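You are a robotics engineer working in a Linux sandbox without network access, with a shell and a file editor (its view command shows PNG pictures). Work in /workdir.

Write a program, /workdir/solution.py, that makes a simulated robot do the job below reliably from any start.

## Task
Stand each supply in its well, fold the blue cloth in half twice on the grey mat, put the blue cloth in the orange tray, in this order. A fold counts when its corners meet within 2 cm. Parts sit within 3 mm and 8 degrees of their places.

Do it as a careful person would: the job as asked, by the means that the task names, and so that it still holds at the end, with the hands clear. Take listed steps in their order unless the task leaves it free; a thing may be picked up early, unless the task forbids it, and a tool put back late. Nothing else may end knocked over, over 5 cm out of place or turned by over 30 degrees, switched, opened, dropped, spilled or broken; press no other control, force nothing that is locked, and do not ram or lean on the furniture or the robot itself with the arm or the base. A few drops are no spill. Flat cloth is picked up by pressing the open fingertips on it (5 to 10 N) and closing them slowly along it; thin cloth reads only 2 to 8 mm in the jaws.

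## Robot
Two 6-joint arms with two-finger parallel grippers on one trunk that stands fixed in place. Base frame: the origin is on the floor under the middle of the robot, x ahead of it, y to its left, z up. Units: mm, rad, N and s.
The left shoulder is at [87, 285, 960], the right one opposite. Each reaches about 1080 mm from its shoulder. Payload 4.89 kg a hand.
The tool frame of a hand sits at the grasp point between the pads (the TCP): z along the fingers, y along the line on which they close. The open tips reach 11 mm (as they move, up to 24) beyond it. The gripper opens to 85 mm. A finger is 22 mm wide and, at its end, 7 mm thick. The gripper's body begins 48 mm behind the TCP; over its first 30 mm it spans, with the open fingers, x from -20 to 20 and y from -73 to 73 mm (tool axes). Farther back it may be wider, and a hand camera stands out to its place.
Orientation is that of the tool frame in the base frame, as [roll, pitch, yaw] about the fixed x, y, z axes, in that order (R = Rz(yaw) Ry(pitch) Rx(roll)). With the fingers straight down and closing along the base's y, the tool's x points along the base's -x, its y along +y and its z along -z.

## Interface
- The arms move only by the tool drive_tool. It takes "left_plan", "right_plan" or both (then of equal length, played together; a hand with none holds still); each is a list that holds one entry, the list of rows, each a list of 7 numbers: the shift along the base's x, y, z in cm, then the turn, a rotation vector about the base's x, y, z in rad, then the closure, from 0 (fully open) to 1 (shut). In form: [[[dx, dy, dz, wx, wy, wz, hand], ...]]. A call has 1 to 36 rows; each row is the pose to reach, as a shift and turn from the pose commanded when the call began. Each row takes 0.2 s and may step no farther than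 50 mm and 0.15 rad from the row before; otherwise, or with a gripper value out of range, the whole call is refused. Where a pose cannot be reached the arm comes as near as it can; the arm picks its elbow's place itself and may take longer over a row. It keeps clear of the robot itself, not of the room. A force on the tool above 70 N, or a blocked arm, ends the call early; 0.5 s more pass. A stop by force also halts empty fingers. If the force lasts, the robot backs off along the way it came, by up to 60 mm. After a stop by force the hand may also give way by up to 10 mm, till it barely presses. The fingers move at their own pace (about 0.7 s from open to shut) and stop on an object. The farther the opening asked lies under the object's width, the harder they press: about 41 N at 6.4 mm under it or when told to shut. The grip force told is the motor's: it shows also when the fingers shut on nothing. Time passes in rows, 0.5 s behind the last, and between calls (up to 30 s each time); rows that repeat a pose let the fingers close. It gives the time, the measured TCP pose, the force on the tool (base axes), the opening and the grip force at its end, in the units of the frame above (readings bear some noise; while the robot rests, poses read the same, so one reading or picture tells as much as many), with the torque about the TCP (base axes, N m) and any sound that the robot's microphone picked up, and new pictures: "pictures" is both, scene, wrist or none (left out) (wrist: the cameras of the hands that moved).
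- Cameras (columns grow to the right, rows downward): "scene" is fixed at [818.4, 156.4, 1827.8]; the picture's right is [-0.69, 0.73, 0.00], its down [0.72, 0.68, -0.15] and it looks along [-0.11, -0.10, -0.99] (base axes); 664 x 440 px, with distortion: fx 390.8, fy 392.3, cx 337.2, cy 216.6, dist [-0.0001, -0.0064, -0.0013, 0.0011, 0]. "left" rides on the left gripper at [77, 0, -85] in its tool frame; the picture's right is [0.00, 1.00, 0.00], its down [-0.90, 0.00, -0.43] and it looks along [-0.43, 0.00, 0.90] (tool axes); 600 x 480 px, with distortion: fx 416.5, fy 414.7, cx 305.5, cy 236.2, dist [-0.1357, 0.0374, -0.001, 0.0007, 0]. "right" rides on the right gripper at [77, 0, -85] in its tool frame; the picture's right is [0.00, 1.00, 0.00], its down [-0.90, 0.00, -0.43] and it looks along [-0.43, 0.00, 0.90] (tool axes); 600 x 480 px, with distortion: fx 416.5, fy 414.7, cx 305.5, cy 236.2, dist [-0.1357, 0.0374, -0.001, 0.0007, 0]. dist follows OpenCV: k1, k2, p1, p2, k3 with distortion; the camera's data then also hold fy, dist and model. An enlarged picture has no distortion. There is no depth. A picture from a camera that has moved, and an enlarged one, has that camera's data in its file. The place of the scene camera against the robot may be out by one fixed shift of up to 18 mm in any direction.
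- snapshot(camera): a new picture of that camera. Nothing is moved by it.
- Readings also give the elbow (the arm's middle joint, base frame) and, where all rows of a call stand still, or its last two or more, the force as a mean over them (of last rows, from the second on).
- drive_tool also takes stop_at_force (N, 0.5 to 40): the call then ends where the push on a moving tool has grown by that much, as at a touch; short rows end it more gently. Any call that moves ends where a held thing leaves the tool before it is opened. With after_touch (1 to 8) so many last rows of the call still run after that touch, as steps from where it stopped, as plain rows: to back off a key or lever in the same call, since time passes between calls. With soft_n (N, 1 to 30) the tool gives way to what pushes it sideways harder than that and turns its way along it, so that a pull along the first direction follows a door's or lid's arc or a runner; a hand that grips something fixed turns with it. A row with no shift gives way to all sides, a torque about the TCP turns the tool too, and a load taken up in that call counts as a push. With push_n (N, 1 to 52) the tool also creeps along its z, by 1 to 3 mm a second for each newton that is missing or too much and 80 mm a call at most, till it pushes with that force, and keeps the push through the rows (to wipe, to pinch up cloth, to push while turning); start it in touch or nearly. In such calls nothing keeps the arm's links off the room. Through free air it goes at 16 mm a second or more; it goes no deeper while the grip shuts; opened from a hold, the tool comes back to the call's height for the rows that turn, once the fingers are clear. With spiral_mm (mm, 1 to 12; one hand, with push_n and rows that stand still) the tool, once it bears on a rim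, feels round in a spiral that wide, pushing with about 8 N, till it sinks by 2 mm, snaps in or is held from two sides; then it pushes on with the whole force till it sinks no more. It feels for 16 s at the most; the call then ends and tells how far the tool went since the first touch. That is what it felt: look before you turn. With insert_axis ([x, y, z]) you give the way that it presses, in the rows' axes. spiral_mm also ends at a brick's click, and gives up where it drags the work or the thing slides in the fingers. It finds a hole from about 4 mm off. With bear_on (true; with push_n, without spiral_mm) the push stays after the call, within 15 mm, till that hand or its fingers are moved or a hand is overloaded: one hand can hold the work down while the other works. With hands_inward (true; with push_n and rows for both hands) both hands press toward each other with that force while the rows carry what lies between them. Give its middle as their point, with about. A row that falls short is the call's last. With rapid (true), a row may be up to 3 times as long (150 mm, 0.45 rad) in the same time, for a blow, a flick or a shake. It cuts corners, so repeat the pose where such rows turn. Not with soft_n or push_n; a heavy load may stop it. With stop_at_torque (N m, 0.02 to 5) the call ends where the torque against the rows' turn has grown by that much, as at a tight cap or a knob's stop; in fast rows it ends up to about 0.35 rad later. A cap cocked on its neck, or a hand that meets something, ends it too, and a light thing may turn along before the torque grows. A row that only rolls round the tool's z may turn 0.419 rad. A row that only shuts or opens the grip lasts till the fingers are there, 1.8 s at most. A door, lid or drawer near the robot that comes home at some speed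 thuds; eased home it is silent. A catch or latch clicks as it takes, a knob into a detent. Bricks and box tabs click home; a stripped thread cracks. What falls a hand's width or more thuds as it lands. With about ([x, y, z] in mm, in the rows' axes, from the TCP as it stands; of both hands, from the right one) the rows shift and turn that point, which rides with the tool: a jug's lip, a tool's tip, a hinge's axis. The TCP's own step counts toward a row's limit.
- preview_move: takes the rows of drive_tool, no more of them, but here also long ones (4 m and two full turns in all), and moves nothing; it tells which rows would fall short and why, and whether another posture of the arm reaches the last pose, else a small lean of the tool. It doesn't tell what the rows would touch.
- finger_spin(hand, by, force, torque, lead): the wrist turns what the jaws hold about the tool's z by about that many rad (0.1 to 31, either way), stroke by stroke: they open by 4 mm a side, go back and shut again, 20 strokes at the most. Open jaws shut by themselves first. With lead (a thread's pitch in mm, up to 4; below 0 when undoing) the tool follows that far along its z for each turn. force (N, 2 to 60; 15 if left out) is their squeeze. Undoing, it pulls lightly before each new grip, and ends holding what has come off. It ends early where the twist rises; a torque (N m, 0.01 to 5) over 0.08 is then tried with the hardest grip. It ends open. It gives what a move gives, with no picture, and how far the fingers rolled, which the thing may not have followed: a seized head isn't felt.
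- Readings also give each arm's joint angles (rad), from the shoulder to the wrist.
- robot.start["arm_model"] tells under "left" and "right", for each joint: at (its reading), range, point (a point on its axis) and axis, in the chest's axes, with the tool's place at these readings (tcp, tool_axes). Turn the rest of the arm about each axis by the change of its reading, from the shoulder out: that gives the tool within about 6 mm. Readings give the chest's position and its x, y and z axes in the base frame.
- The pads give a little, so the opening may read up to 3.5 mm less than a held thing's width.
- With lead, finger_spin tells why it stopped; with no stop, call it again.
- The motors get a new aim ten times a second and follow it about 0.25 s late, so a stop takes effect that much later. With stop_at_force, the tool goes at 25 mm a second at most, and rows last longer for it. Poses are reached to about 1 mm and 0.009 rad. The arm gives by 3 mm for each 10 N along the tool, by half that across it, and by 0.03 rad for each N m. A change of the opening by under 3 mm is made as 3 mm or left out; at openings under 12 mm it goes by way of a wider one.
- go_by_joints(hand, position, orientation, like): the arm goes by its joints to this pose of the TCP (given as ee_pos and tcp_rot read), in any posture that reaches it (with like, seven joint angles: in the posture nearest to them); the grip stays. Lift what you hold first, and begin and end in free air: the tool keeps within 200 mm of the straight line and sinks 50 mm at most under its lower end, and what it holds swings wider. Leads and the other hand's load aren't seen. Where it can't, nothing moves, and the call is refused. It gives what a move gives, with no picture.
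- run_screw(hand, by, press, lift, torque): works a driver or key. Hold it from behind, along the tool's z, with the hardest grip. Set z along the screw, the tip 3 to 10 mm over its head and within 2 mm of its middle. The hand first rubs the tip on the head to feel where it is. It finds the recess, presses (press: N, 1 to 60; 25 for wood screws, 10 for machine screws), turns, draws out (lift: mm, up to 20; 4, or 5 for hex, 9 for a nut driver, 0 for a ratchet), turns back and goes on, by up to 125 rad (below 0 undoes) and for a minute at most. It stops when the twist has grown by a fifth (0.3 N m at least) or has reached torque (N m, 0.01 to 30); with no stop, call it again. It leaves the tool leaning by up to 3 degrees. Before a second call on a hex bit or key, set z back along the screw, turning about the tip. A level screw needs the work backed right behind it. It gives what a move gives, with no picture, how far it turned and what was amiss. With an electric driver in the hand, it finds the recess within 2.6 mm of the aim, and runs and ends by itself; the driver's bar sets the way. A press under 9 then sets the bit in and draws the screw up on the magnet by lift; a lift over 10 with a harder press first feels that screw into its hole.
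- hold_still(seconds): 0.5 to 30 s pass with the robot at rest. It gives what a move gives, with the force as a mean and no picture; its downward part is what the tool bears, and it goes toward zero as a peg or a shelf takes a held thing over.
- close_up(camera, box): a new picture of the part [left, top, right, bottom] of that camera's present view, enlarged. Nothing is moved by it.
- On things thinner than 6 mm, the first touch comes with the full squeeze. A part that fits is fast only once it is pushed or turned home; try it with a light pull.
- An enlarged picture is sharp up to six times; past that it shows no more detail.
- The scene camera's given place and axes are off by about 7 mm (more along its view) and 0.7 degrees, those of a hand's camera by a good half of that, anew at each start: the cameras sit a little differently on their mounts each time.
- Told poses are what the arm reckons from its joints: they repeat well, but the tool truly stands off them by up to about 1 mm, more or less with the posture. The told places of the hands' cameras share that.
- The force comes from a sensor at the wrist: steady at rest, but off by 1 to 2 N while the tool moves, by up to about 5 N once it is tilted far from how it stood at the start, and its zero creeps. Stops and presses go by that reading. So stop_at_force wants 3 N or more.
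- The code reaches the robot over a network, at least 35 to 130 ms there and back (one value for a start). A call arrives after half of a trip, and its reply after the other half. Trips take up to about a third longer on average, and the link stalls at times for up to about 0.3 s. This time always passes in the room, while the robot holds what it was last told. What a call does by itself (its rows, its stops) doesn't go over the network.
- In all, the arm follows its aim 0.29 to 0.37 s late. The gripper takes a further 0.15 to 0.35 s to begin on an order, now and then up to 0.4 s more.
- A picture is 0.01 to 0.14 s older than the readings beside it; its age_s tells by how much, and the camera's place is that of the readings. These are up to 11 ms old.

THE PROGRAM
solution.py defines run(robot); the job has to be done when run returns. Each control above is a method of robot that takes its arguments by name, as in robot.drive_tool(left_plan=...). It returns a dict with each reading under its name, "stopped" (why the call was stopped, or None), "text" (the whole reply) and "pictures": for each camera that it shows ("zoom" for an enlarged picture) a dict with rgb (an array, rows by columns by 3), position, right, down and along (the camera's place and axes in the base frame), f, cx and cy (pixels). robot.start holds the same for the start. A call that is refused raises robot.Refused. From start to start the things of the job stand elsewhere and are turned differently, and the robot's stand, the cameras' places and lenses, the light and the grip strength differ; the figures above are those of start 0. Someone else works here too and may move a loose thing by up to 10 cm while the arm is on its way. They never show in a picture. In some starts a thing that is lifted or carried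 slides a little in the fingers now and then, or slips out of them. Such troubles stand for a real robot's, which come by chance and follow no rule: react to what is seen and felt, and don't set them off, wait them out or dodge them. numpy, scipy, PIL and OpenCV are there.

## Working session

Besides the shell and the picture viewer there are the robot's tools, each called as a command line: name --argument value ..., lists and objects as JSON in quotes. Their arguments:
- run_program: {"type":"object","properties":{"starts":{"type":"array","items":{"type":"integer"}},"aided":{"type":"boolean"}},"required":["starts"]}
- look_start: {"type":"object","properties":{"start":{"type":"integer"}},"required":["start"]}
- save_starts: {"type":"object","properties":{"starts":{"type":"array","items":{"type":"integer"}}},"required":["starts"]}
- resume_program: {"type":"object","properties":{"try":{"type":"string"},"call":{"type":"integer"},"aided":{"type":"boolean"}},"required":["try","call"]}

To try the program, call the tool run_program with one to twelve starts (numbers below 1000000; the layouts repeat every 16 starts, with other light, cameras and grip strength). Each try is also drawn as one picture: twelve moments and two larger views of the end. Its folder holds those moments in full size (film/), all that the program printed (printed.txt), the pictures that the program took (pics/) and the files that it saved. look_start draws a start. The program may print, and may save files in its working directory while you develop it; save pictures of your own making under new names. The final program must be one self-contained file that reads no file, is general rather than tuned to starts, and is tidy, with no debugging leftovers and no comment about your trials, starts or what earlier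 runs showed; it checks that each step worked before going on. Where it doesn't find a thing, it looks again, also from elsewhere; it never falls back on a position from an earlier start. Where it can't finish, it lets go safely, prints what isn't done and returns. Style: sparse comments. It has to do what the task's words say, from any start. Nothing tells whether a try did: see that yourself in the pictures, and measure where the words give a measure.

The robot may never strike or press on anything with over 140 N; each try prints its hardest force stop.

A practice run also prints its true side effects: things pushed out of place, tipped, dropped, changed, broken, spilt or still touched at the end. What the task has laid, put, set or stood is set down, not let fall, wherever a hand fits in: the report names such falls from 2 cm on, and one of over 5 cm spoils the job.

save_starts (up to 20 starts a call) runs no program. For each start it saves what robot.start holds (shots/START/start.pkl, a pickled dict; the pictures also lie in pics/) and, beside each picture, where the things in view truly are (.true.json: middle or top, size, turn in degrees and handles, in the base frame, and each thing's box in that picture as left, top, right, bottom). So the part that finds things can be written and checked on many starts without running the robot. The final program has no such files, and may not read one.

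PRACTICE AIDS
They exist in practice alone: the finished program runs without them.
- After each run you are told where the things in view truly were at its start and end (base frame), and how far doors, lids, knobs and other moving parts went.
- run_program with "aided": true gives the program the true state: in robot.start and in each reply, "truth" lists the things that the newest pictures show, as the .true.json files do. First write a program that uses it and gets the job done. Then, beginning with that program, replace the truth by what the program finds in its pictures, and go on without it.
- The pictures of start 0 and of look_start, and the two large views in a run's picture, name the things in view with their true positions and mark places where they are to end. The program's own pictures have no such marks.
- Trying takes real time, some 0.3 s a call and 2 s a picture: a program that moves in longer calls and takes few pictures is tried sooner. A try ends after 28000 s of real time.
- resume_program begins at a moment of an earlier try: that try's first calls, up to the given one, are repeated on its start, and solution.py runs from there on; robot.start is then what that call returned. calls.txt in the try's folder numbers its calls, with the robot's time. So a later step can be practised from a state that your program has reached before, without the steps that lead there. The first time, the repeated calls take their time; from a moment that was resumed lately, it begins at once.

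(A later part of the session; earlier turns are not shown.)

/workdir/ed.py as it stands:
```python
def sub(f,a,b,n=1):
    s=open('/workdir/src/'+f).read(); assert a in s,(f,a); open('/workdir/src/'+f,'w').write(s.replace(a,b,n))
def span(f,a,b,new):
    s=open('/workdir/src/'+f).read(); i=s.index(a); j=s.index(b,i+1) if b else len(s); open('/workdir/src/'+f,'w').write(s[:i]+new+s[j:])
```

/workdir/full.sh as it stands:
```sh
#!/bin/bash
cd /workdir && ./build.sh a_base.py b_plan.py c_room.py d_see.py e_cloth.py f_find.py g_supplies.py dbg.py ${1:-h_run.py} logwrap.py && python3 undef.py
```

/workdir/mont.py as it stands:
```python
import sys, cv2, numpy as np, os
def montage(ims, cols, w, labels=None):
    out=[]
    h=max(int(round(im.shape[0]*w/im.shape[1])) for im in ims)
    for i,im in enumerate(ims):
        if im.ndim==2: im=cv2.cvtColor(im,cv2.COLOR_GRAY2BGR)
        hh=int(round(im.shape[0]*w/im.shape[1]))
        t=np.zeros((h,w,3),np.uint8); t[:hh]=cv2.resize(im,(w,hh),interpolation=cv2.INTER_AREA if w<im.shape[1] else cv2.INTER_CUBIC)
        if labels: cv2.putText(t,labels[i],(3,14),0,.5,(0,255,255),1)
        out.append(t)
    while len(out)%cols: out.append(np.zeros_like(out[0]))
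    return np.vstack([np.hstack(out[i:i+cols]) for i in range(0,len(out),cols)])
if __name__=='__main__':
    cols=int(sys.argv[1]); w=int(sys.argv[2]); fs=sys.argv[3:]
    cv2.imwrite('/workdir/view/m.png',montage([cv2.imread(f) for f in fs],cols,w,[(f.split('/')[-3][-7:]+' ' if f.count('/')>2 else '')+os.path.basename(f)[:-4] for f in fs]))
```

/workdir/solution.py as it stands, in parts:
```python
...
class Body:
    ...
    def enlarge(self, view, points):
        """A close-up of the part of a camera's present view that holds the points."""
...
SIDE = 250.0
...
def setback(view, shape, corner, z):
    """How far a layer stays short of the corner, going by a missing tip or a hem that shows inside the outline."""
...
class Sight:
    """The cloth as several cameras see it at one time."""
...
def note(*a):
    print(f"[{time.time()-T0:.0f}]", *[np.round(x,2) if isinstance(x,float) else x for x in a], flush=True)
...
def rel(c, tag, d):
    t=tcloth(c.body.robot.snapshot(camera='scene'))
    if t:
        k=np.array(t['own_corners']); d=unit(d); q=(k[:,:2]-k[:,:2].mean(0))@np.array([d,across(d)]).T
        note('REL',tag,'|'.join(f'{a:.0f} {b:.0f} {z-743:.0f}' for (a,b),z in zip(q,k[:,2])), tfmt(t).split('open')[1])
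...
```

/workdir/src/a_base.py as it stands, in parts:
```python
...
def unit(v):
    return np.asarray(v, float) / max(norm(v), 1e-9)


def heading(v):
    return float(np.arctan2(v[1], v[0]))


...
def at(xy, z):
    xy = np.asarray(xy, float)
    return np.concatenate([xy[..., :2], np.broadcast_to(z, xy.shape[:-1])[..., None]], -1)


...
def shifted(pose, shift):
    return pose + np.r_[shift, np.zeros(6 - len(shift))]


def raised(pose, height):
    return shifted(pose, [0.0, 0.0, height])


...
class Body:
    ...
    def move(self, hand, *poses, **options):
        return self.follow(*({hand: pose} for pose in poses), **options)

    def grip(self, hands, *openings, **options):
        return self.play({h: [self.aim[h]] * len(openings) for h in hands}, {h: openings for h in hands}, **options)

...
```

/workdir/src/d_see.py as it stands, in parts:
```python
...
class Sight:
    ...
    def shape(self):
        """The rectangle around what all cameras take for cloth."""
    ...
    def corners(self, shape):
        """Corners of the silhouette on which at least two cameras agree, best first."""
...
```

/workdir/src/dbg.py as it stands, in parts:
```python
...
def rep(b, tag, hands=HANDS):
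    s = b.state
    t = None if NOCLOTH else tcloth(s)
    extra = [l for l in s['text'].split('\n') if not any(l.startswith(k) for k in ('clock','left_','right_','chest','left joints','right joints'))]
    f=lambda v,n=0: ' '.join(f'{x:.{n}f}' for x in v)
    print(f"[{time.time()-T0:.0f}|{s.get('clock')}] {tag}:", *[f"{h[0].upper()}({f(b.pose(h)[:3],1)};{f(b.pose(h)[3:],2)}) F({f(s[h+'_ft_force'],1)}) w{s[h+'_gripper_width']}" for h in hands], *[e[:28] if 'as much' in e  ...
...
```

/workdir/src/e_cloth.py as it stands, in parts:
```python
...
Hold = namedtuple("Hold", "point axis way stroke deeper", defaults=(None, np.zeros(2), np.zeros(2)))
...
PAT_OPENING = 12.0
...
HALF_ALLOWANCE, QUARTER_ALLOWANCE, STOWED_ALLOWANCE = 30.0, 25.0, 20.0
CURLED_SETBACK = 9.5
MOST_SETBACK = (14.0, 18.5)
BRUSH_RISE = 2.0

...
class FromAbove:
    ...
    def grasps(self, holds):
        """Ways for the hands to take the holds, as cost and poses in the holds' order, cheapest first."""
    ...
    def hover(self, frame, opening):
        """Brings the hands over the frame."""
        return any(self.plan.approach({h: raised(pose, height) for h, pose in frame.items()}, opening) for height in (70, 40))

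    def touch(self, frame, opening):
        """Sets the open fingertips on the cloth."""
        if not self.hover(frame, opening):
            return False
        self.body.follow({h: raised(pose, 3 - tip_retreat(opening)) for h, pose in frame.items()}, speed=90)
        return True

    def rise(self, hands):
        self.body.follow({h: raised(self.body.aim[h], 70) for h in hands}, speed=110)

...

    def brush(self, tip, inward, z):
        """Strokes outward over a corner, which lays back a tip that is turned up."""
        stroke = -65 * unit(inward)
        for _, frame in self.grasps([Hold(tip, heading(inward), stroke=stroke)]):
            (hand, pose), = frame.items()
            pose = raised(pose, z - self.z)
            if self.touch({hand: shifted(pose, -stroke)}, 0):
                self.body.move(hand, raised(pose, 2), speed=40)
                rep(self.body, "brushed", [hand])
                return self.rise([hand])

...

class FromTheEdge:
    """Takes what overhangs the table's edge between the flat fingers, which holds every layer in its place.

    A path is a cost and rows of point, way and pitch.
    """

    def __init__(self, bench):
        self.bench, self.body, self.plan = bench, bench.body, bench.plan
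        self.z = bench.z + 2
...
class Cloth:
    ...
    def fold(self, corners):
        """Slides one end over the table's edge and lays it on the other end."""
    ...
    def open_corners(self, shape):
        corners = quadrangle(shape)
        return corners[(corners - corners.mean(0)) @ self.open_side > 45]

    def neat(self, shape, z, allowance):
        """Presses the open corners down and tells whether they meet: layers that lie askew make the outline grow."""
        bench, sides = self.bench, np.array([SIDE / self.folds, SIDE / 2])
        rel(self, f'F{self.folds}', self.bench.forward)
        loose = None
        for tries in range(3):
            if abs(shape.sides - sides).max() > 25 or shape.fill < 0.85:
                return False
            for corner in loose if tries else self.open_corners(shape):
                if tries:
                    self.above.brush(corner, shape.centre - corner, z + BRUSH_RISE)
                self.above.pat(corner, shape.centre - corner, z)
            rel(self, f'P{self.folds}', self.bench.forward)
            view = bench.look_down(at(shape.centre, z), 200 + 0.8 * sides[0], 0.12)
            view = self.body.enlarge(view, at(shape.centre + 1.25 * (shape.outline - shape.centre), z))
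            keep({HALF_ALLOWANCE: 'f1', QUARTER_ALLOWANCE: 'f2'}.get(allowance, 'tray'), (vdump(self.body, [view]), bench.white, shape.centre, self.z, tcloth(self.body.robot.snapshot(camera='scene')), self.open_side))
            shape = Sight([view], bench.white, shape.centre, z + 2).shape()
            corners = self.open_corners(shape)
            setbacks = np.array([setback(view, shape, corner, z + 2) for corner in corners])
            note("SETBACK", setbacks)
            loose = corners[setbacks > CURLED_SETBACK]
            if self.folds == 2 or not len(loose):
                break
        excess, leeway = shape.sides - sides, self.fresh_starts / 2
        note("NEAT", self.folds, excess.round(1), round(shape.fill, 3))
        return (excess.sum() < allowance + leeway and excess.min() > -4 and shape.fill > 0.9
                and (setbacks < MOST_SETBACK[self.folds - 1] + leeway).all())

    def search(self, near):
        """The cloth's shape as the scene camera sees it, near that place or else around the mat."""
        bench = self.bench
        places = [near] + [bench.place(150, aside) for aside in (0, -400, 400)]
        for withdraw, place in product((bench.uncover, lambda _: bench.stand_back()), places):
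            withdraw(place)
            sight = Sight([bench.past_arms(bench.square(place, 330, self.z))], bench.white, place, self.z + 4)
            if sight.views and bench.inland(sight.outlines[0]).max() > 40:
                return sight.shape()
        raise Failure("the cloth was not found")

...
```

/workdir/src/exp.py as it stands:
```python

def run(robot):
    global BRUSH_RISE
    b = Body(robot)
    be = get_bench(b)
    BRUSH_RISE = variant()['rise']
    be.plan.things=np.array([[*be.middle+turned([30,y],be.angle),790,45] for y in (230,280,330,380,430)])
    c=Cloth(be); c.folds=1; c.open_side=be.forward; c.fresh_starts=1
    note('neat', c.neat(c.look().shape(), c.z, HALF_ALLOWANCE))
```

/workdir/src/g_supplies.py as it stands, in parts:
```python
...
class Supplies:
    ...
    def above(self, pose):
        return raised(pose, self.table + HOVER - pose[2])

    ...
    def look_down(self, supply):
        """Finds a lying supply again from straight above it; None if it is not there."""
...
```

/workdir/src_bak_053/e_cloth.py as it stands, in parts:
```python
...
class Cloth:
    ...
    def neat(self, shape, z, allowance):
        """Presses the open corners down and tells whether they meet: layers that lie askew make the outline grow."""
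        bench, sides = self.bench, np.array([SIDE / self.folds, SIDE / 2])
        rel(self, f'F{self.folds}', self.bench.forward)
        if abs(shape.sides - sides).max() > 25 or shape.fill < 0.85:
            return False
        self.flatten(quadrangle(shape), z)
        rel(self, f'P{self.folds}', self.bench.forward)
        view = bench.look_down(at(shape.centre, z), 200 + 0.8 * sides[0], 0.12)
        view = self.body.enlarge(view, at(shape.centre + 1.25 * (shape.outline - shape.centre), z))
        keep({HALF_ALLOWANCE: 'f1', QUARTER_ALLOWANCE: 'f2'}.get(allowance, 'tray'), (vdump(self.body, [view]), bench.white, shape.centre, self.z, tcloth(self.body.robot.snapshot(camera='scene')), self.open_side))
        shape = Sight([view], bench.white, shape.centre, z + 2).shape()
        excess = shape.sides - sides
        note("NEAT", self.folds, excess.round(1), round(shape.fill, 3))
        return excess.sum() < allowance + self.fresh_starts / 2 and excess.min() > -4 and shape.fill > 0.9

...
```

```bash
cd /workdir; cut -c1-260 runs/056_start126/log.txt; ls runs/056_start126/pics
```

```text
[448] VARIANT rise=2
[460] SEEN k1 [782.  40.] [258. 131.] 0.51 853 165 743|834 -87 743|843 -89 743|840 142 762 open 0.51 gaps 253 232 33 9 254 230
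[461] REL F1 10 132 0|-8 -120 0|1 -122 0|-3 109 19  0.51 gaps 253 232 33 9 254 230
[477|494.0] pat: R(834.7 -76.4 744.9;-1.15 0.00 0.00) F(-1.6 -1.1 9.0) w12.0 ('853 165 743|835 -87 742|844 -89 744|840 142 762', 0.51, 762.0)
[486] TRIM [-0.848 -0.438 -4.7   -0.002 -0.002 -0.002]
[500|504.6] pat: L(848.8 155.7 745.1;1.05 -0.00 -0.00) F(-2.6 0.2 7.7) w12.0 ('853 165 743|834 -88 743|843 -89 743|836 147 744', 0.51, 755.0)
[506] REL P1 11 132 0|-8 -120 0|1 -122 0|-4 111 12  0.51 gaps 253 233 28 9 254 231
[509] TRIM [-0.975 -0.432 -4.071  0.003  0.002  0.   ]
[515] SETBACK [ 2.5 11.5]
[529|517.9] pat: L(850.3 156.0 745.2;1.06 -0.00 -0.01) F(-2.7 0.4 8.5) w12.0 ('853 165 743|834 -87 743|843 -89 743|837 147 744', 0.51, 755.0)
[536] REL P1 11 132 0|-8 -121 0|1 -122 0|-4 111 12  0.51 gaps 253 234 28 9 254 232
[539] TRIM [-0.169  0.117 -4.408 -0.003  0.005  0.004]
[544] SETBACK [ 2.5   11.543]
[560|531.0] pat: L(849.6 156.2 745.1;1.06 -0.00 -0.00) F(-2.3 0.3 8.0) w12.7 ('853 165 743|834 -87 743|843 -89 743|837 148 744', 0.51, 755.0)
[565] REL P1 11 132 0|-8 -121 0|1 -122 0|-4 111 12  0.51 gaps 253 234 28 9 254 232
[568] TRIM [-0.541  0.614 -3.678 -0.001  0.002  0.001]
[574] SETBACK [ 2.5 11.5]
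[574] NEAT 1 [11.3  6.4] 0.95
[574] neat True
236_zoom.json
236_zoom.png
237_zoom.json
237_zoom.png
238_zoom.json
238_zoom.png
239_scene.json
239_scene.png
240_scene.json
240_scene.png
250_scene.json
250_scene.png
254_left.json
254_left.png
255_zoom.json
255_zoom.png
256_scene.json
256_scene.png
261_scene.json
261_scene.png
265_left.json
265_left.png
266_zoom.json
266_zoom.png
267_scene.json
267_scene.png
272_scene.json
272_scene.png
276_left.json
276_left.png
277_zoom.json
277_zoom.png
278_scene.json
278_scene.png
```

```bash
cd /workdir; python3 mont.py 2 800 runs/056_start126/pics/{237,238,255,277}_zoom.png
```

```text
(no output)
```

View /workdir/view/m.png

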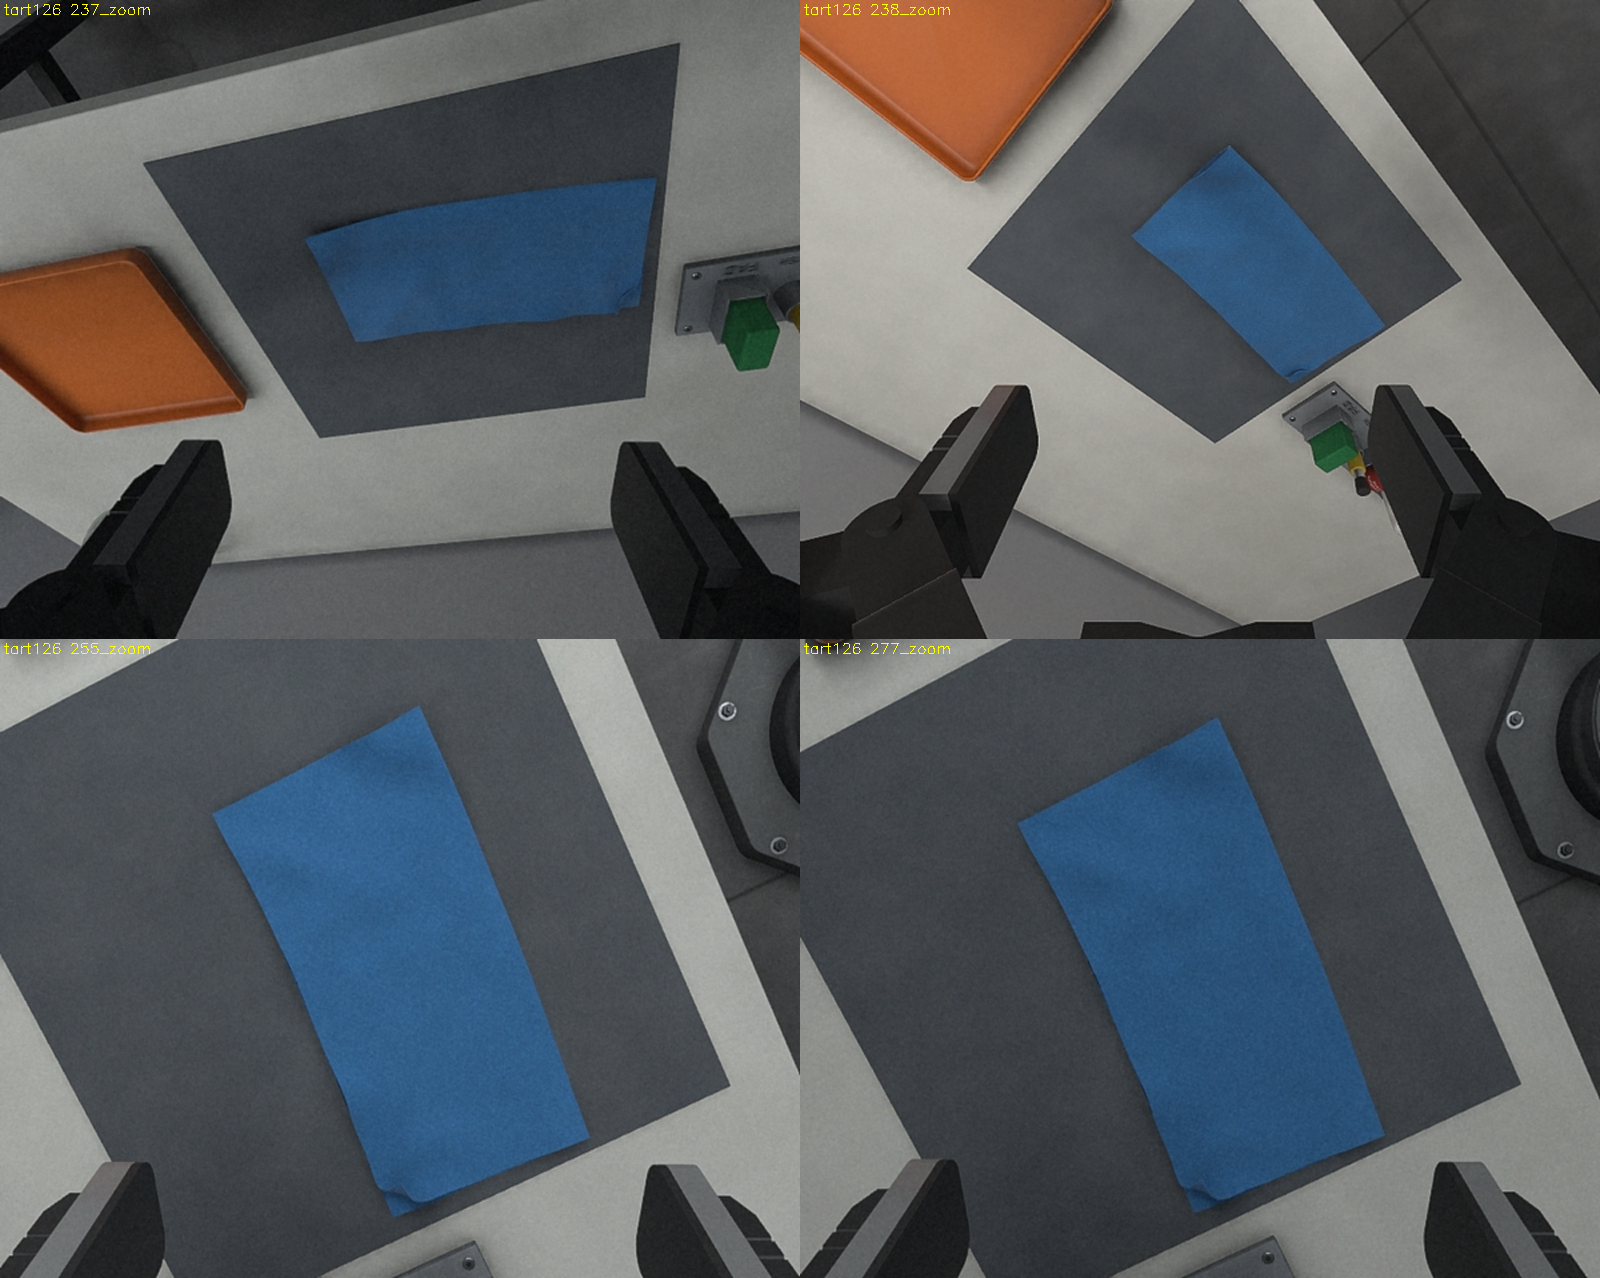

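```bash
cd /workdir; cat > e1.py <<'EOF'
from ed import *
span('e_cloth.py','    def brush(self, tip, inward, z):','class FromTheEdge','''    def strokes_to(self, point, stroke, z, turns):
        """Yields hands and poses for the end of a stroke, with the jaws turned from its line by these half turns."""
        for turn in turns:
            for _, frame in self.grasps([Hold(point, heading(-stroke) + turn * np.pi, stroke=stroke)]):
                yield from ((hand, raised(pose, z - self.z)) for hand, pose in frame.items())

    def brush(self, tip, inward, z):
        """Strokes outward over a corner, which lays back a tip that is turned up."""
        stroke = -65 * unit(inward)
        for hand, pose in self.strokes_to(tip, stroke, z, (0, 0.5, 0.25, 0.75)):
            if self.touch({hand: shifted(pose, -stroke)}, 0):
                self.body.move(hand, raised(pose, 2), speed=40)
                rep(self.body, "brushed", [hand])
                return self.rise([hand])

    def pat(self, tip, inward, z):
        """Presses down the layers at a corner, coming over them from the inside."""
        body, inward = self.body, unit(inward)
        for hand, pose in self.strokes_to(tip + 12 * inward, -25 * inward, z, (0.5, 0.25, 0.75)):
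            if self.hover({hand: shifted(pose, 25 * inward)}, PAT_OPENING):
                body.move(hand, shifted(pose, at(25 * inward, 30)), raised(pose, 12), speed=70)
                body.grip([hand], *[PAT_OPENING] * 8, push_n=8)
                rep(body, "pat", [hand])
                return self.rise([hand])


''')
sub('e_cloth.py','''CURLED_SETBACK = 9.5
MOST_SETBACK = (14.0, 18.5)
''','''MOST_SETBACK = (8.5, 18.0)
''')
sub('e_cloth.py','''            loose = corners[setbacks > CURLED_SETBACK]
''','''            loose = corners[setbacks > MOST_SETBACK[self.folds - 1] + leeway]
''')
sub('e_cloth.py','''        loose = None
''','''        loose, leeway = None, self.fresh_starts / 2
''')
sub('e_cloth.py','''        excess, leeway = shape.sides - sides, self.fresh_starts / 2
''','''        excess = shape.sides - sides
''')
sub('e_cloth.py','''        return (excess.sum() < allowance + leeway and excess.min() > -4 and shape.fill > 0.9
                and (setbacks < MOST_SETBACK[self.folds - 1] + leeway).all())
''','''        return excess.sum() < allowance + leeway and excess.min() > -4 and shape.fill > 0.9 and not len(loose)
''')
EOF
python3 e1.py; cat src/b_plan.py; printf 'rise=2\nrise=0.5\nrise=3.5\n' > variants.txt; ./full.sh exp.py
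```

```text
# ---------------------------------------------------------------- planning

# Where a hand is wanted, with the lean along and across its yaw that it would like. With level, the lean
# across is kept. With a hold, it is the fingertips' lower edge that comes to the point.
Wish = namedtuple("Wish", "point yaw tilt level hold", defaults=((0.0, 0.0), False, None))
PAD_HALF_WIDTH = 10.0
TRUNK_CORNER = np.array([105.0, -160.0])
POSE_SCALE = np.array([1, 1, 1, 120, 250, 250])


class Planner:
    """Finds leans and ways that are in reach and keep clear of the table, the things and the other arm."""

    def __init__(self, body, table):
        self.body = body
        self.table = table
        self.front = np.zeros(3)
        self.things = np.zeros((0, 4))
        self.refused = {h: [] for h in HANDS}
        self.random = np.random.default_rng(0)

    def clear(self, hand, pose, spare=12.0):
        """The arm's balls if it can take the pose, else None."""
        arm = self.body.arm[hand]
        if arm.spare(pose) < spare or any(norm((pose - bad) * POSE_SCALE) < 70 for bad in self.refused[hand]):
            return None
        balls = arm.balls(pose)
        away = np.hypot(np.maximum(self.front[2] - balls[:, :2] @ self.front[:2], 0), np.maximum(balls[:, 2] - self.table, 0))
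        trunk = np.linalg.norm(np.maximum((balls[:, :3] - arm.base)[:, ::2] - TRUNK_CORNER, 0), axis=1)
        if (np.minimum(away, trunk) - balls[:, 3])[:FINGERS.start].min() < 20 or gap(balls[KNUCKLES], balls[FOREARM]) < 34:
            return None
        return balls if gap(balls, self.things) > 0 else None

    def choices(self, hand, wish, before):
        """Yields cost, pose and balls of the leans that the arm can take, cheapest first."""
        way = along(wish.yaw)
        more = np.array(list(product(np.arange(-7, 8) * 0.09, [0.0] if wish.level else np.arange(-5, 6) * 0.14)))
        leans = (more + wish.tilt) @ [way, across(way)]
        costs = more ** 2 @ [3.0, 1.0] + (0 if before is None else 0.3 * ((leans - before[4:]) ** 2).sum(1))
        for i in np.argsort(costs):
            pose, size = make_pose(wish.point, wish.yaw, leans[i]), norm(leans[i])
            if size > max(0.85, norm(wish.tilt) + 0.05):
                continue
            poses = [pose]
            if wish.hold:
                tilt = leans[i] @ way
                edge = np.clip(tilt / 0.2, -0.8, 0.8)
                pose = shifted(pose, PAD_HALF_WIDTH * at(edge * way + abs(edge) * wish.hold.deeper, abs(tilt)))
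                poses = [pose, shifted(pose, -wish.hold.stroke)]
            balls = [self.clear(hand, p) for p in poses]
            if all(b is not None for b in balls):
                yield costs[i], pose, np.vstack(balls)

    def frame(self, wishes, before=None):
        """The cheapest poses for the wishes, with their cost. A hand with no wish is drawn back."""
        sources = [self.choices(h, wishes[h], before and before[h]) if h in wishes
                   else iter([(0.0, None, self.body.arm[h].balls(self.drawn_back(h)))]) for h in HANDS]
        lists = [[], []]
        for count in (1, 14):
            for found, source in zip(lists, sources):
                found += islice(source, count)
                if not found:
                    return np.inf, None
            for pair in sorted(product(*lists), key=lambda pair: pair[0][0] + pair[1][0]):
                if gap(pair[0][2], pair[1][2]) > 14:
                    poses = {h: choice[1] for h, choice in zip(HANDS, pair) if h in wishes}
                    if before is None or self.passable(before, poses):
                        return pair[0][0] + pair[1][0], poses
        return np.inf, None

    def frames(self, steps, before=None, limit=np.inf):
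        total, frames = 0.0, []
        for wishes in steps:
            cost, before = self.frame(wishes, before)
            total += cost
            if total >= limit:
                return np.inf, None
            frames.append(before)
        return total, frames

    def passable(self, start, end, least=None):
        start, end = {**self.body.aim, **start}, {**self.body.aim, **end}
        count = int(max(norm((end[h] - start[h]) * POSE_SCALE) for h in HANDS) / 35) + 2
        least = least or min(6.0, gap(*(self.body.arm[h].balls(start[h]) for h in HANDS)))
        for part in np.arange(count, 0, -1) / count:
            balls = [self.clear(h, start[h] + (end[h] - start[h]) * part, 4.0) for h in HANDS]
            if any(b is None for b in balls) or gap(*balls) < least:
                return False
        return True

    def routes(self, start, goal):
        high = [{h: raised(f[h], max(0.0, self.table + 190 - f[h][2])) for h in goal} for f in (start, goal)]
        drawn = {h: self.drawn_back(h) for h in goal}
        yield from ([], high[1:], high[:1], high)
        for h, k in product(goal, repeat=2):
            yield [high[0], {**high[0], h: high[1][h]}, high[1]]
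            yield [high[0], {**high[0], h: drawn[h]}, drawn, {**drawn, k: high[1][k]}, high[1]]
        yield from self.detours(start, goal)

    def detours(self, start, goal):
        """Grows random ways from both ends till they can be joined."""
        trees = [[start]], [[goal]]
        for k in range(600):
            grown, other = trees[k % 2], trees[1 - k % 2]
            way = grown[self.random.integers(len(grown))]
            hand = self.random.choice(list(goal))
            step = (self.drawn_back(hand) - way[-1][hand]) * self.random.random(6) + self.random.normal(0, 50, 6) / POSE_SCALE
            node = {**way[-1], hand: way[-1][hand] + step * self.random.random()}
            if self.passable(way[-1], node) and self.clear(hand, raised(node[hand], -40)) is not None:
                grown.append(way + [node])
                rest = min(other, key=lambda rest: sum(norm((rest[-1][h] - node[h]) * POSE_SCALE) for h in goal))
                if self.passable(node, rest[-1]):
                    yield (grown[-1] + rest[::-1])[1:-1][::1 - 2 * (k % 2)]

    def travel(self, goal, opening=None):
        """Takes empty hands to the goal: straight if that is clear, else higher up or by a detour."""
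        body = self.body
        if not self.passable(goal, goal, 6.0):
            return False
        for _ in range(3):
            start = {h: body.aim[h] for h in goal}
            for route in self.routes(start, goal):
                if all(self.passable(a, b) for a, b in zip([start] + route, route + [goal])):
                    if not (body.follow(*route, goal, opening=opening, dwell=2) or body.trim(goal)):
                        return True
                    break
            note("TRAVEL TROUBLE", goal); rep(body, "TT")
            short = body.fell_short()
            for hand in goal:
                back = self.drawn_back(hand) - body.aim[hand]
                body.move(hand, shifted(body.aim[hand], [*50 * unit(back[:2]), 25, 0, *back[4:] * 0.15]))
        self.avoid(goal, short)
        return False

    def avoid(self, frame, hands):
        """Keeps later plans away from poses that these hands did not reach."""
        for hand in set(hands) & set(frame):
            if norm(frame[hand] - self.drawn_back(hand)) > 150:
                self.refused[hand].append(frame[hand])

    def approach(self, frame, opening):
        """Brings the hands to the frame; a hand that has no part in it is drawn back."""
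        return self.travel({h: frame[h] if h in frame else self.drawn_back(h) for h in HANDS}, opening)

    def drawn_back(self, hand, swing=0.0):
        return make_pose(self.body.arm[hand].base + at(430 * along(swing), 80.0), swing)

    def park(self, swing=0.0):
        return self.travel({h: self.drawn_back(h, swing) for h in HANDS})

    def camera_pose(self, hand, target, bearing, slant, distance, above=0.0):
        """A pose from which the hand camera sees the target, that angle above the picture's middle."""
        sight = at(along(bearing) * np.sin(slant), -np.cos(slant))
        pose = make_pose(np.zeros(3), bearing, along(bearing) * (slant + above - CAMERA_TILT))
        axes = tool_frame(pose)[1]
        pose[:3] = target - distance * sight - axes @ CAMERA_PLACE + TIP * axes[:, 2]
        return self.body.arm[hand].unwound(pose)

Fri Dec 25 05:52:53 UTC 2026
undefined: set()
```

resume_program --try "053_start126" --call 195 --aided true

```text
start 126: the program ran to its end; ended at 532 s after 37 calls; force stops 0; side effects: none; picture: runs/057_start126/film.png
truly, at the start (base frame, mm): glue stick middle [708.0, 268.0, 784.0], turned 149.0 degrees; small alcohol bottle middle [743.0, 350.0, 792.0], turned 128.0 degrees; grease pot middle [633.0, 201.0, 768.0], turned 135.0 degrees; dust brush middle [754.0, 402.0, 779.0], turned -92.0 degrees; scouring block middle [638.0, 325.0, 770.0], turned -11.0 degrees; blue cloth middle [827.0, 24.0, 760.0], its own corners [[838.0, 137.0, 744.0], [839.0, 51.0, 743.0], [913.0, -40.0, 743.0], [756.0, -18.0, 743.0]], 33% lying open; grey mat top [815.0, 0.0, 742.0], turned -90.0 degrees; care tray top [800.0, -320.0, 744.0], turned -90.0 degrees; orange tray middle [800.0, -320.0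, 751.0], turned -90.0 degrees
truly, at the end (base frame, mm): glue stick middle [860.0, 435.0, 792.0], turned 164.0 degrees; small alcohol bottle middle [860.0, 386.0, 800.0], turned 128.0 degrees; grease pot middle [847.0, 329.0, 788.0], turned 94.0 degrees; dust brush middle [859.0, 287.0, 787.0], turned -169.0 degrees; scouring block middle [859.0, 241.0, 778.0], turned -90.0 degrees; blue cloth middle [786.0, 40.0, 744.0], its own corners [[853.0, 165.0, 743.0], [834.0, -87.0, 743.0], [843.0, -89.0, 743.0], [846.0, 151.0, 760.0]], 51% lying open; grey mat top [815.0, 0.0, 742.0], turned -90.0 degrees; care tray top [800.0, -320.0, 744.0], turned -90.0 degrees
```

```bash
cd /workdir; cut -c1-260 runs/057_start126/log.txt; ls runs/057_start126/pics | grep zoom.png
```

```text
[0] VARIANT rise=2
[14] SEEN k1 [782.  40.] [257. 131.] 0.51 853 165 743|834 -87 743|843 -89 743|840 142 762 open 0.51 gaps 253 232 33 9 254 230
[16] REL F1 10 132 0|-8 -120 0|1 -122 0|-3 109 19  0.51 gaps 253 232 33 9 254 230
[32|493.9] pat: R(834.9 -76.2 744.8;-1.15 -0.00 -0.00) F(-0.1 -1.3 8.6) w12.5 ('853 165 743|835 -87 742|843 -89 744|840 142 762', 0.51, 762.0)
[41] TRIM [-1.272 -0.314 -4.4   -0.001 -0.003 -0.001]
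[58|504.6] pat: L(848.5 155.7 745.1;1.05 -0.00 -0.01) F(-1.4 -0.4 7.6) w11.5 ('853 165 743|834 -87 743|843 -89 743|836 146 744', 0.51, 755.0)
[65] REL P1 11 132 0|-8 -120 0|1 -122 0|-4 111 12  0.51 gaps 253 233 28 9 254 231
[68] TRIM [-0.555 -0.089 -4.109  0.002  0.003  0.005]
[75] SETBACK [ 2.5 12. ]
[91|517.9] brushed: L(859.3 174.0 751.8;1.06 0.17 0.31) F(-0.9 -1.1 0.7) w0.0 ('853 165 743|834 -87 743|843 -89 743|846 150 761', 0.51, 761.0)
[110|525.4] pat: L(850.2 156.4 744.7;1.06 0.00 -0.01) F(-0.1 -0.1 7.3) w12.0 ('853 165 743|834 -87 743|843 -89 743|851 160 743', 0.51, 755.0)
[117] REL P1 9 130 0|-10 -122 0|-1 -124 0|2 116 17  0.51 gaps 253 241 23 9 254 239
[120] TRIM [-0.324 -0.75  -3.978 -0.003 -0.002  0.003]
[126] SETBACK [2.5 6.5]
[126] NEAT 1 [11.2  6.5] 0.95
[126] neat True
237_zoom.png
238_zoom.png
239_zoom.png
256_zoom.png
271_zoom.png
```

```bash
cd /workdir; python3 - <<'EOF'
from PIL import Image
a=[Image.open(f'runs/057_start126/pics/{n}_zoom.png') for n in (256,271)]
print(a[0].size)
W,H=a[0].size
m=Image.new('RGB',(1400,700))
for i,x in enumerate(a):
    m.paste(x.crop((int(W*.38),int(H*.7),int(W*.62),int(H*1.0))).resize((700,700),Image.BICUBIC),(700*i,0))
m.save('view/m.png')
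EOF
```

```text
(600, 479)
```

View /workdir/view/m.png

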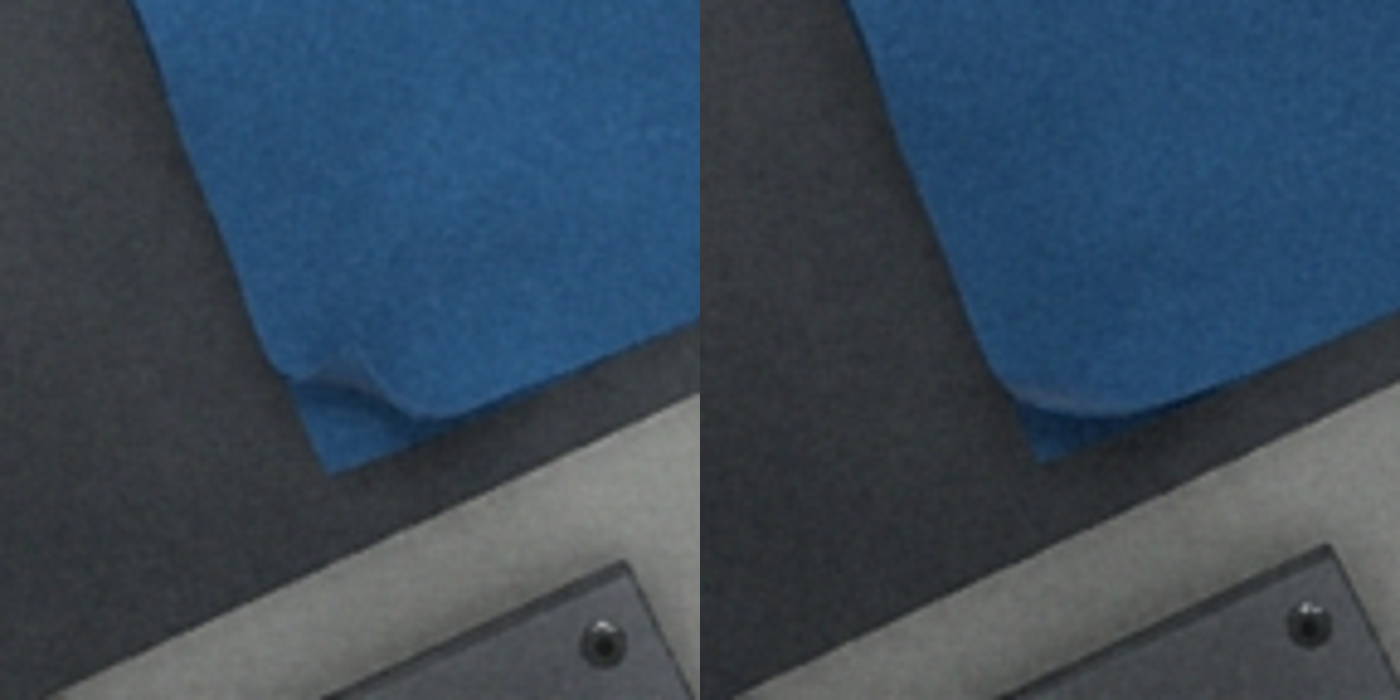

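```bash
cd /workdir; cat > e1.py <<'EOF'
from ed import *
sub('e_cloth.py','''MOST_SETBACK = (8.5, 18.0)
BRUSH_RISE = 2.0
''','''# How far a layer may stay short of an open corner after the first and the second fold.
MOST_SETBACK = (8.5, 18.0)
''')
span('e_cloth.py','    def neat(self, shape, z, allowance):','    def search(self, near):','''    def close_look(self, shape, z):
        """The folded cloth's shape from straight above, and the open corners at which a layer stays short."""
        view = self.bench.look_down(at(shape.centre, z), 200 + 0.8 * SIDE / self.folds, 0.12)
        view = self.body.enlarge(view, at(shape.centre + 1.25 * (shape.outline - shape.centre), z))
        shape = Sight([view], self.bench.white, shape.centre, z + 2).shape()
        most = MOST_SETBACK[self.folds - 1] + self.fresh_starts / 2
        return shape, [corner for corner in self.open_corners(shape) if setback(view, shape, corner, z + 2) > most]

    def neat(self, shape, z, allowance):
        """Presses the open corners down and tells whether they meet: layers that lie askew make the outline grow."""
        sides, loose = np.array([SIDE / self.folds, SIDE / 2]), []
        rel(self, f'F{self.folds}', self.bench.forward)
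        for _ in range(3):
            if abs(shape.sides - sides).max() > 25 or shape.fill < 0.85:
                return False
            for corner in loose:
                self.above.brush(corner, shape.centre - corner, z + 2)
            for corner in loose or self.open_corners(shape):
                self.above.pat(corner, shape.centre - corner, z)
            rel(self, f'P{self.folds}', self.bench.forward)
            shape, loose = self.close_look(shape, z)
            if self.folds == 2 or not loose:
                break
        excess = shape.sides - sides
        note("NEAT", self.folds, excess.round(1), round(shape.fill, 3), loose)
        return not loose and excess.sum() < allowance + self.fresh_starts / 2 and excess.min() > -4 and shape.fill > 0.9

''')
EOF
python3 e1.py; python3 final.py; grep -n "def close_look" -A32 solution.py; cat src/g_supplies.py | sed -n 25,260p
```

```text
undefined: set()
2108 lines; longest 128 over 130: 0
1577:    def close_look(self, shape, z):
1578-        """The folded cloth's shape from straight above, and the open corners at which a layer stays short."""
1579-        view = self.bench.look_down(at(shape.centre, z), 200 + 0.8 * SIDE / self.folds, 0.12)
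1580-        view = self.body.enlarge(view, at(shape.centre + 1.25 * (shape.outline - shape.centre), z))
1581-        shape = Sight([view], self.bench.white, shape.centre, z + 2).shape()
1582-        most = MOST_SETBACK[self.folds - 1] + self.fresh_starts / 2
1583-        return shape, [corner for corner in self.open_corners(shape) if setback(view, shape, corner, z + 2) > most]
1584-
1585-    def neat(self, shape, z, allowance):
1586-        """Presses the open corners down and tells whether they meet: layers that lie askew make the outline grow."""
1587-        sides, loose = np.array([SIDE / self.folds, SIDE / 2]), []
1588-        for _ in range(3):
1589-            if abs(shape.sides - sides).max() > 25 or shape.fill < 0.85:
1590-                return False
1591-            for corner in loose:
1592-                self.above.brush(corner, shape.centre - corner, z + 2)
1593-            for corner in loose or self.open_corners(shape):
1594-                self.above.pat(corner, shape.centre - corner, z)
1595-            shape, loose = self.close_look(shape, z)
1596-            if self.folds == 2 or not loose:
1597-                break
1598-        excess = shape.sides - sides
1599-        return not loose and excess.sum() < allowance + self.fresh_starts / 2 and excess.min() > -4 and shape.fill > 0.9
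1600-
1601-    def search(self, near):
1602-        """The cloth's shape as the scene camera sees it, near that place or else around the mat."""
1603-        bench = self.bench
1604-        places = [near] + [bench.place(150, aside) for aside in (0, -400, 400)]
1605-        for withdraw, place in product((bench.uncover, lambda _: bench.stand_back()), places):
1606-            withdraw(place)
1607-            sight = Sight([bench.past_arms(bench.square(place, 330, self.z))], bench.white, place, self.z + 4)
1608-            if sight.views and bench.inland(sight.outlines[0]).max() > 40:
1609-                return sight.shape()
    outside = [abs(x) - half, abs(y) - opening / 2 - spread, np.maximum(start + z, -z - end)]
    return float(np.max(outside, 0).min(initial=np.inf))


class Supplies:
    """Stands the supplies in their wells."""

    def __init__(self, bench):
        self.bench, self.body, self.plan = bench, bench.body, bench.plan
        self.table = bench.table
        self.spots, self.wells, self.done = {}, {}, set()
        self.tries = dict.fromkeys(SUPPLIES, 0)
        self.mistakes = {supply: [] for supply in SUPPLIES}
        self.unsure_looks = 0
        self.centre = self.grid = self.hand = None

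    def find_area(self):
        """Settles on the part of the table where the coloured supplies are, and on the hand that is nearer."""
        bench = self.bench
        grid = Grid(bench.middle, 700, 3.0, bench.angle)
        on_table = (bench.inland(grid.points) > -10) & (bench.inland(grid.points) < 450)
        for aside in (340, -340, 0):
            bench.uncover(bench.place(170, aside))
            view = self.body.look("scene")
            found = [grid.points[blob].mean(0) for supply in SUPPLIES if supply.hue and supply.hue > 90
                     for blob in blobs(on_table & (coloured(supply, [view], bench.white, grid, self.table + 30) > 0))[:1]]
            if found:
                break
        else:
            raise Failure("the supplies were not found")
        side = np.sign((np.mean(found, 0) - bench.middle) @ across(bench.forward))
        self.centre = bench.place(170, side * 340)
        self.grid = Grid(self.centre, 290, 1.0, bench.angle)
        self.hand = min(HANDS, key=lambda h: norm(self.centre - self.body.arm[h].base[:2]))

    def overview(self, tries):
        body = self.body
        area = self.bench.square(self.centre, 270, self.table + 50)
        aim = self.centre + turned(OVERVIEW_SHIFTS[self.unsure_looks % len(OVERVIEW_SHIFTS)], self.bench.angle)
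        posts = sorted(self.bench.lookouts(self.hand, aim, (0.35, 0.5, 0.62)), key=lambda post: post[0])
        if not any(self.plan.approach({self.hand: pose}, FULL_OPENING) for _, pose, _ in posts[2 * tries % 7:]):
            raise Failure("the hand cannot look at the supplies")
        views = [body.look(self.hand), body.enlarge(self.bench.scene, area)]
        keep("sup", (vdump(body, views), self.bench.white, self.centre, self.table, body.robot.snapshot(camera="scene").get("truth")))
        return views

    def credit(self, supply, lying):
        """For each cell, how far a match is believed: less where a closer look has belied one."""
        credit = (self.bench.inland(self.grid.points) > 0) * 1.0
        for mistake in self.mistakes[supply]:
            if bool(mistake.lying) == lying:
                credit[np.linalg.norm(self.grid.points - mistake.point, axis=-1) < (60 if lying else 15)] *= 0.6
        return credit

    def survey(self, tries):
        """Finds the wells, and each supply in its well or outside."""
        views, grid = self.overview(tries), self.grid
        turns = {supply: np.arange(0, np.pi, 0.08) if supply.half_length else [0.0] for supply in SUPPLIES}
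        self.wells = self.wells or {s: best_match(views, grid, self.table, rim_outlines(s), turns[s]) for s in SUPPLIES}
        apart = {s: np.linalg.norm(grid.points - well.point, axis=-1) for s, well in self.wells.items()}
        free = np.min(list(apart.values()), 0) > 35
        self.done = set()
        for supply in SUPPLIES:
            outlines = standing_outlines(supply)
            weight = coloured(supply, views, self.bench.white, grid, self.table + 0.6 * height(supply))
            weight *= self.credit(supply, False)
            inside = best_match(views, grid, self.table + WELL_FLOOR, outlines, [self.wells[supply].angle],
                                weight * (apart[supply] < 5))
            self.spots[supply] = best_match(views, grid, self.table, outlines, turns[supply], weight * free)
            if inside.score > max(self.spots[supply].score, supply.sure):
                self.done.add(supply)
            elif self.spots[supply].score < 0.25 or self.tries[supply]:
                lying = best_lying(supply, views, self.bench, grid, np.arange(0, 2 * np.pi, 0.12), self.credit(supply, True))
                note("lying", supply.name, lying)
                self.spots[supply] = max(self.spots[supply], lying, key=lambda spot: spot.score)
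            note("spot", supply.name, "in", inside.score, "out", self.spots[supply].score, self.spots[supply].point, "well", self.wells[supply].point, self.wells[supply].score)
        self.plan.things = np.array([[*self.foot(s)[:2], z, max(radius(s), s.half_length or 0) + 12] for s in SUPPLIES
                                     for z in self.table + np.linspace(15, height(s) - 10, 3)
                                     if s in self.done or not self.spots[s].lying]).reshape(-1, 4)

    def take_stock(self, tries):
        """Surveys, and again from elsewhere while a supply is not seen for sure."""
        for _ in range(3):
            self.survey(tries)
            if all(supply in self.done or self.spots[supply].score > min(supply.sure, 0.3) for supply in SUPPLIES):
                return
            self.unsure_looks += 1

    def foot(self, supply):
        if supply in self.done:
            return at(self.wells[supply].point, self.table + WELL_FLOOR)
        return at(self.spots[supply].point, self.table)

    def others(self, supply):
        return np.vstack([surface(s, self.foot(s), (self.wells if s in self.done else self.spots)[s].angle)
                          for s in SUPPLIES if s is not supply])

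    def holds(self, supply, spot, tilt):
        """Cost, pose and width of the ways to hold the supply where it stands at the spot."""
        points, arm = self.others(supply), self.body.arm[self.hand]
        count = 4 if supply.half_length else 24
        for k in range(count):
            width = 2 * (supply.half_length if supply.half_length and k % 2 else radius(supply))
            yaw = spot.angle + 2 * np.pi * k / count
            pose = arm.unwound(make_pose(at(spot.point, self.table + supply.grip + 11 * abs(tilt)), yaw, tilt * along(yaw)))
            pose[:2] += 10 * pose[4:]
            room = finger_room(pose, width + 14, points)
            if room > 0 and all(arm.spare(raised(pose, z)) > 10 for z in (0, 120)):
                swing = wrap(yaw - heading(spot.point - arm.base[:2]))
                yield 8 / min(room, 15) + abs(swing) / 8 + abs(tilt), pose, width

    def route(self, supply, start, end):
        """Cost and poses of the lowest clear way for the held supply."""
        points, arm = self.others(supply), self.body.arm[self.hand]
        reach = np.hypot(radius(supply), supply.half_length or 0)
        fronts = [[]] + [[shifted(end, sign * 60 * self.bench.forward)] for sign in (-1, 1)]
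        for lift, via in product((48, 72, 100, 122), fronts):
            poses = [raised(pose, lift) for pose in (start, *via, end)]
            way = np.vstack([np.linspace(a, b, 12) for a, b in zip(poses, poses[1:])])
            tall = points[points[:, 2] > self.table + lift - 11, :2]
            if (cdist(way[:, :2], tall).min(initial=np.inf) > reach + 4
                    and all(finger_room(pose, 2 * reach, points) > 6 and arm.spare(pose) > 5 for pose in way)):
                return lift / 50 + abs(end[3] - start[3]) / 8, poses
        return np.inf, None

    def course(self, supply):
        """Cost, first pose, last pose and width of the best way to take the supply to its well."""
        for tilt in (0.0, 0.15, 0.3, 0.5):
            ends = [sorted(self.holds(supply, spot, tilt), key=lambda hold: hold[0])[:4]
                    for spot in (self.spots[supply], self.wells[supply])]
            found = [(a[0] + b[0] + self.route(supply, a[1], b[1])[0], a[1], b[1], a[2])
                     for a, b in product(*ends) if a[2] == b[2]]
            if found and min(way[0] for way in found) < np.inf:
                return min(found, key=lambda way: way[0])
        return np.inf, None, None, None

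    def above(self, pose):
        return raised(pose, self.table + HOVER - pose[2])

    def look_closely(self, pose, opening, spot, outlines):
        """Finds the outlines again from just above the pose; None if they are not near the spot."""
        body, hand = self.body, self.hand
        if not self.plan.approach({hand: self.above(pose)}, opening):
            return None
        body.grip([hand], opening)
        view = body.look(hand)
        angles = spot.angle + (np.arange(-0.14, 0.15, 0.007) if len(outlines[0][1]) == 4 else np.zeros(1))
        grid = Grid(spot.point, 42, 0.25)
        found = best_match([view], grid, self.table, outlines, angles, np.linalg.norm(grid.points - spot.point, axis=-1) < 12)
        keep("near", (vdump(body, [view]), found, outlines, self.table))
        note("close", found.point, found.angle, found.score, found.point - spot.point, "yaw", pose[3])
        return found if found.score > 0.21 and norm(found.point - spot.point) < 7 else None

    def lower(self, pose):
        """Lowers the hand toward the pose till it touches."""
        self.body.move(self.hand, raised(pose, -3), speed=25, stop_at_force=5)
        rep(self.body, "lower", [self.hand])

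    def holding(self, width):
        return width - 6 < self.body.width(self.hand) < width + 3

    def take(self, pose, width, clearance):
        """Comes down to the pose, slowly over the last clearance, and grips; tells whether it holds the supply."""
        body, hand = self.body, self.hand
        body.move(hand, raised(pose, clearance), speed=100)
        if body.move(hand, pose, speed=25, stop_at_force=4):
            body.move(hand, pose, speed=15, stop_at_force=5)
        if body.aim[hand][2] < pose[2] + 7:
            body.grip([hand], width + 6, width, width - 8, 0)
        rep(body, "gripped", [hand])
        return self.holding(width)

    def let_go(self, width):
        body, hand = self.body, self.hand
        body.grip([hand], width + 5, width + 14)
        body.move(hand, self.above(body.aim[hand]), speed=120)

    def insert(self, seat, width):
        """Lowers the held supply into its well, feeling for it if need be; tells whether the hand may open."""
        body, hand = self.body, self.hand
        self.lower(seat)
        for search in ({}, {"spiral_mm": 6}, None):
            below_rim = body.pose(hand)[2] < seat[2] + RIM_HEIGHT - WELL_FLOOR - 7
            if below_rim or "held from two sides" in body.state["text"] or not self.holding(width):
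                return True
            if search is not None:
                body.grip([hand], *[0] * 8, push_n=8, insert_axis=[0, 0, -1], **search)
                rep(body, "push " + str(search), [hand])
        return False

    def transfer(self, supply, start, end, width):
        """Takes the supply to its well, or back if it does not go in."""
        body, hand, opening = self.body, self.hand, width + 14
        well = self.look_closely(end, opening, self.wells[supply], rim_outlines(supply)) or self.wells[supply]
        spot = self.look_closely(start, opening, self.spots[supply], standing_outlines(supply))
        if spot is None:
            note("MISTAKE")
            return self.mistakes[supply].append(self.spots[supply])
        start, end = (shifted(pose, [*(new.point - old.point), 0, new.angle - old.angle]) for pose, new, old
                      in ((start, spot, self.spots[supply]), (end, well, self.wells[supply])))
        route = self.route(supply, start, end)[1]
        if route is None:
            return
        if self.take(start, width, height(supply) - supply.grip + 12):
            stopped = fumble(self, supply, route) or body.move(hand, *route, speed=90, dwell=1)
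            rep(body, "carried", [hand]); tsup(body, supply)
            if self.holding(width) and (stopped or not self.insert(raised(end, WELL_FLOOR), width)):
                note("BACK")
                back = [body.aim[hand], route[0]] if stopped else route[::-1]
                body.move(hand, *(raised(pose, 20) for pose in back), speed=90)
                self.lower(start)
        self.let_go(width)
        tsup(body, supply)

    def look_down(self, supply):
        """Finds a lying supply again from straight above it; None if it is not there."""
        spot, bench = self.spots[supply], self.bench
        for _ in range(3):
            aimed = spot.point
            view = bench.look_down(at(aimed, self.table), 270)
            spot = best_lying(supply, [view], bench, Grid(aimed, 130, 1.0), np.arange(0, 2 * np.pi, 0.07))
            note("down", spot)
            if norm(spot.point - aimed) < 20:
                break
        upright = best_match([view], Grid(spot.point, 90, 1.0), self.table, standing_outlines(supply), [0.0])
        note("upright", upright)
        if spot.score < max(0.28, upright.score):
            return None
        ends = spot.point + np.outer([-0.7, 0.7], height(supply) * along(spot.angle))
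        view = self.body.enlarge(view, at(ends, self.table + 15))
        spot = best_lying(supply, [view], bench, Grid(spot.point, 60, 0.4), spot.angle + np.arange(-0.06, 0.07, 0.015))
        keep("down", (vdump(self.body, [view]), self.bench.white, supply.name, self.table, self.body.robot.snapshot(camera="scene").get("truth"), spot))
        note("fine", spot); tsup(self.body, supply)
        return spot if supply.half_length else top_first(supply, view, spot, self.table)

    def righting(self, supply, spot, opening, swing):
```

```bash
cd /workdir; cp solution.py final_058.py; cp -r src src_bak_058
```

```text
(no output)
```

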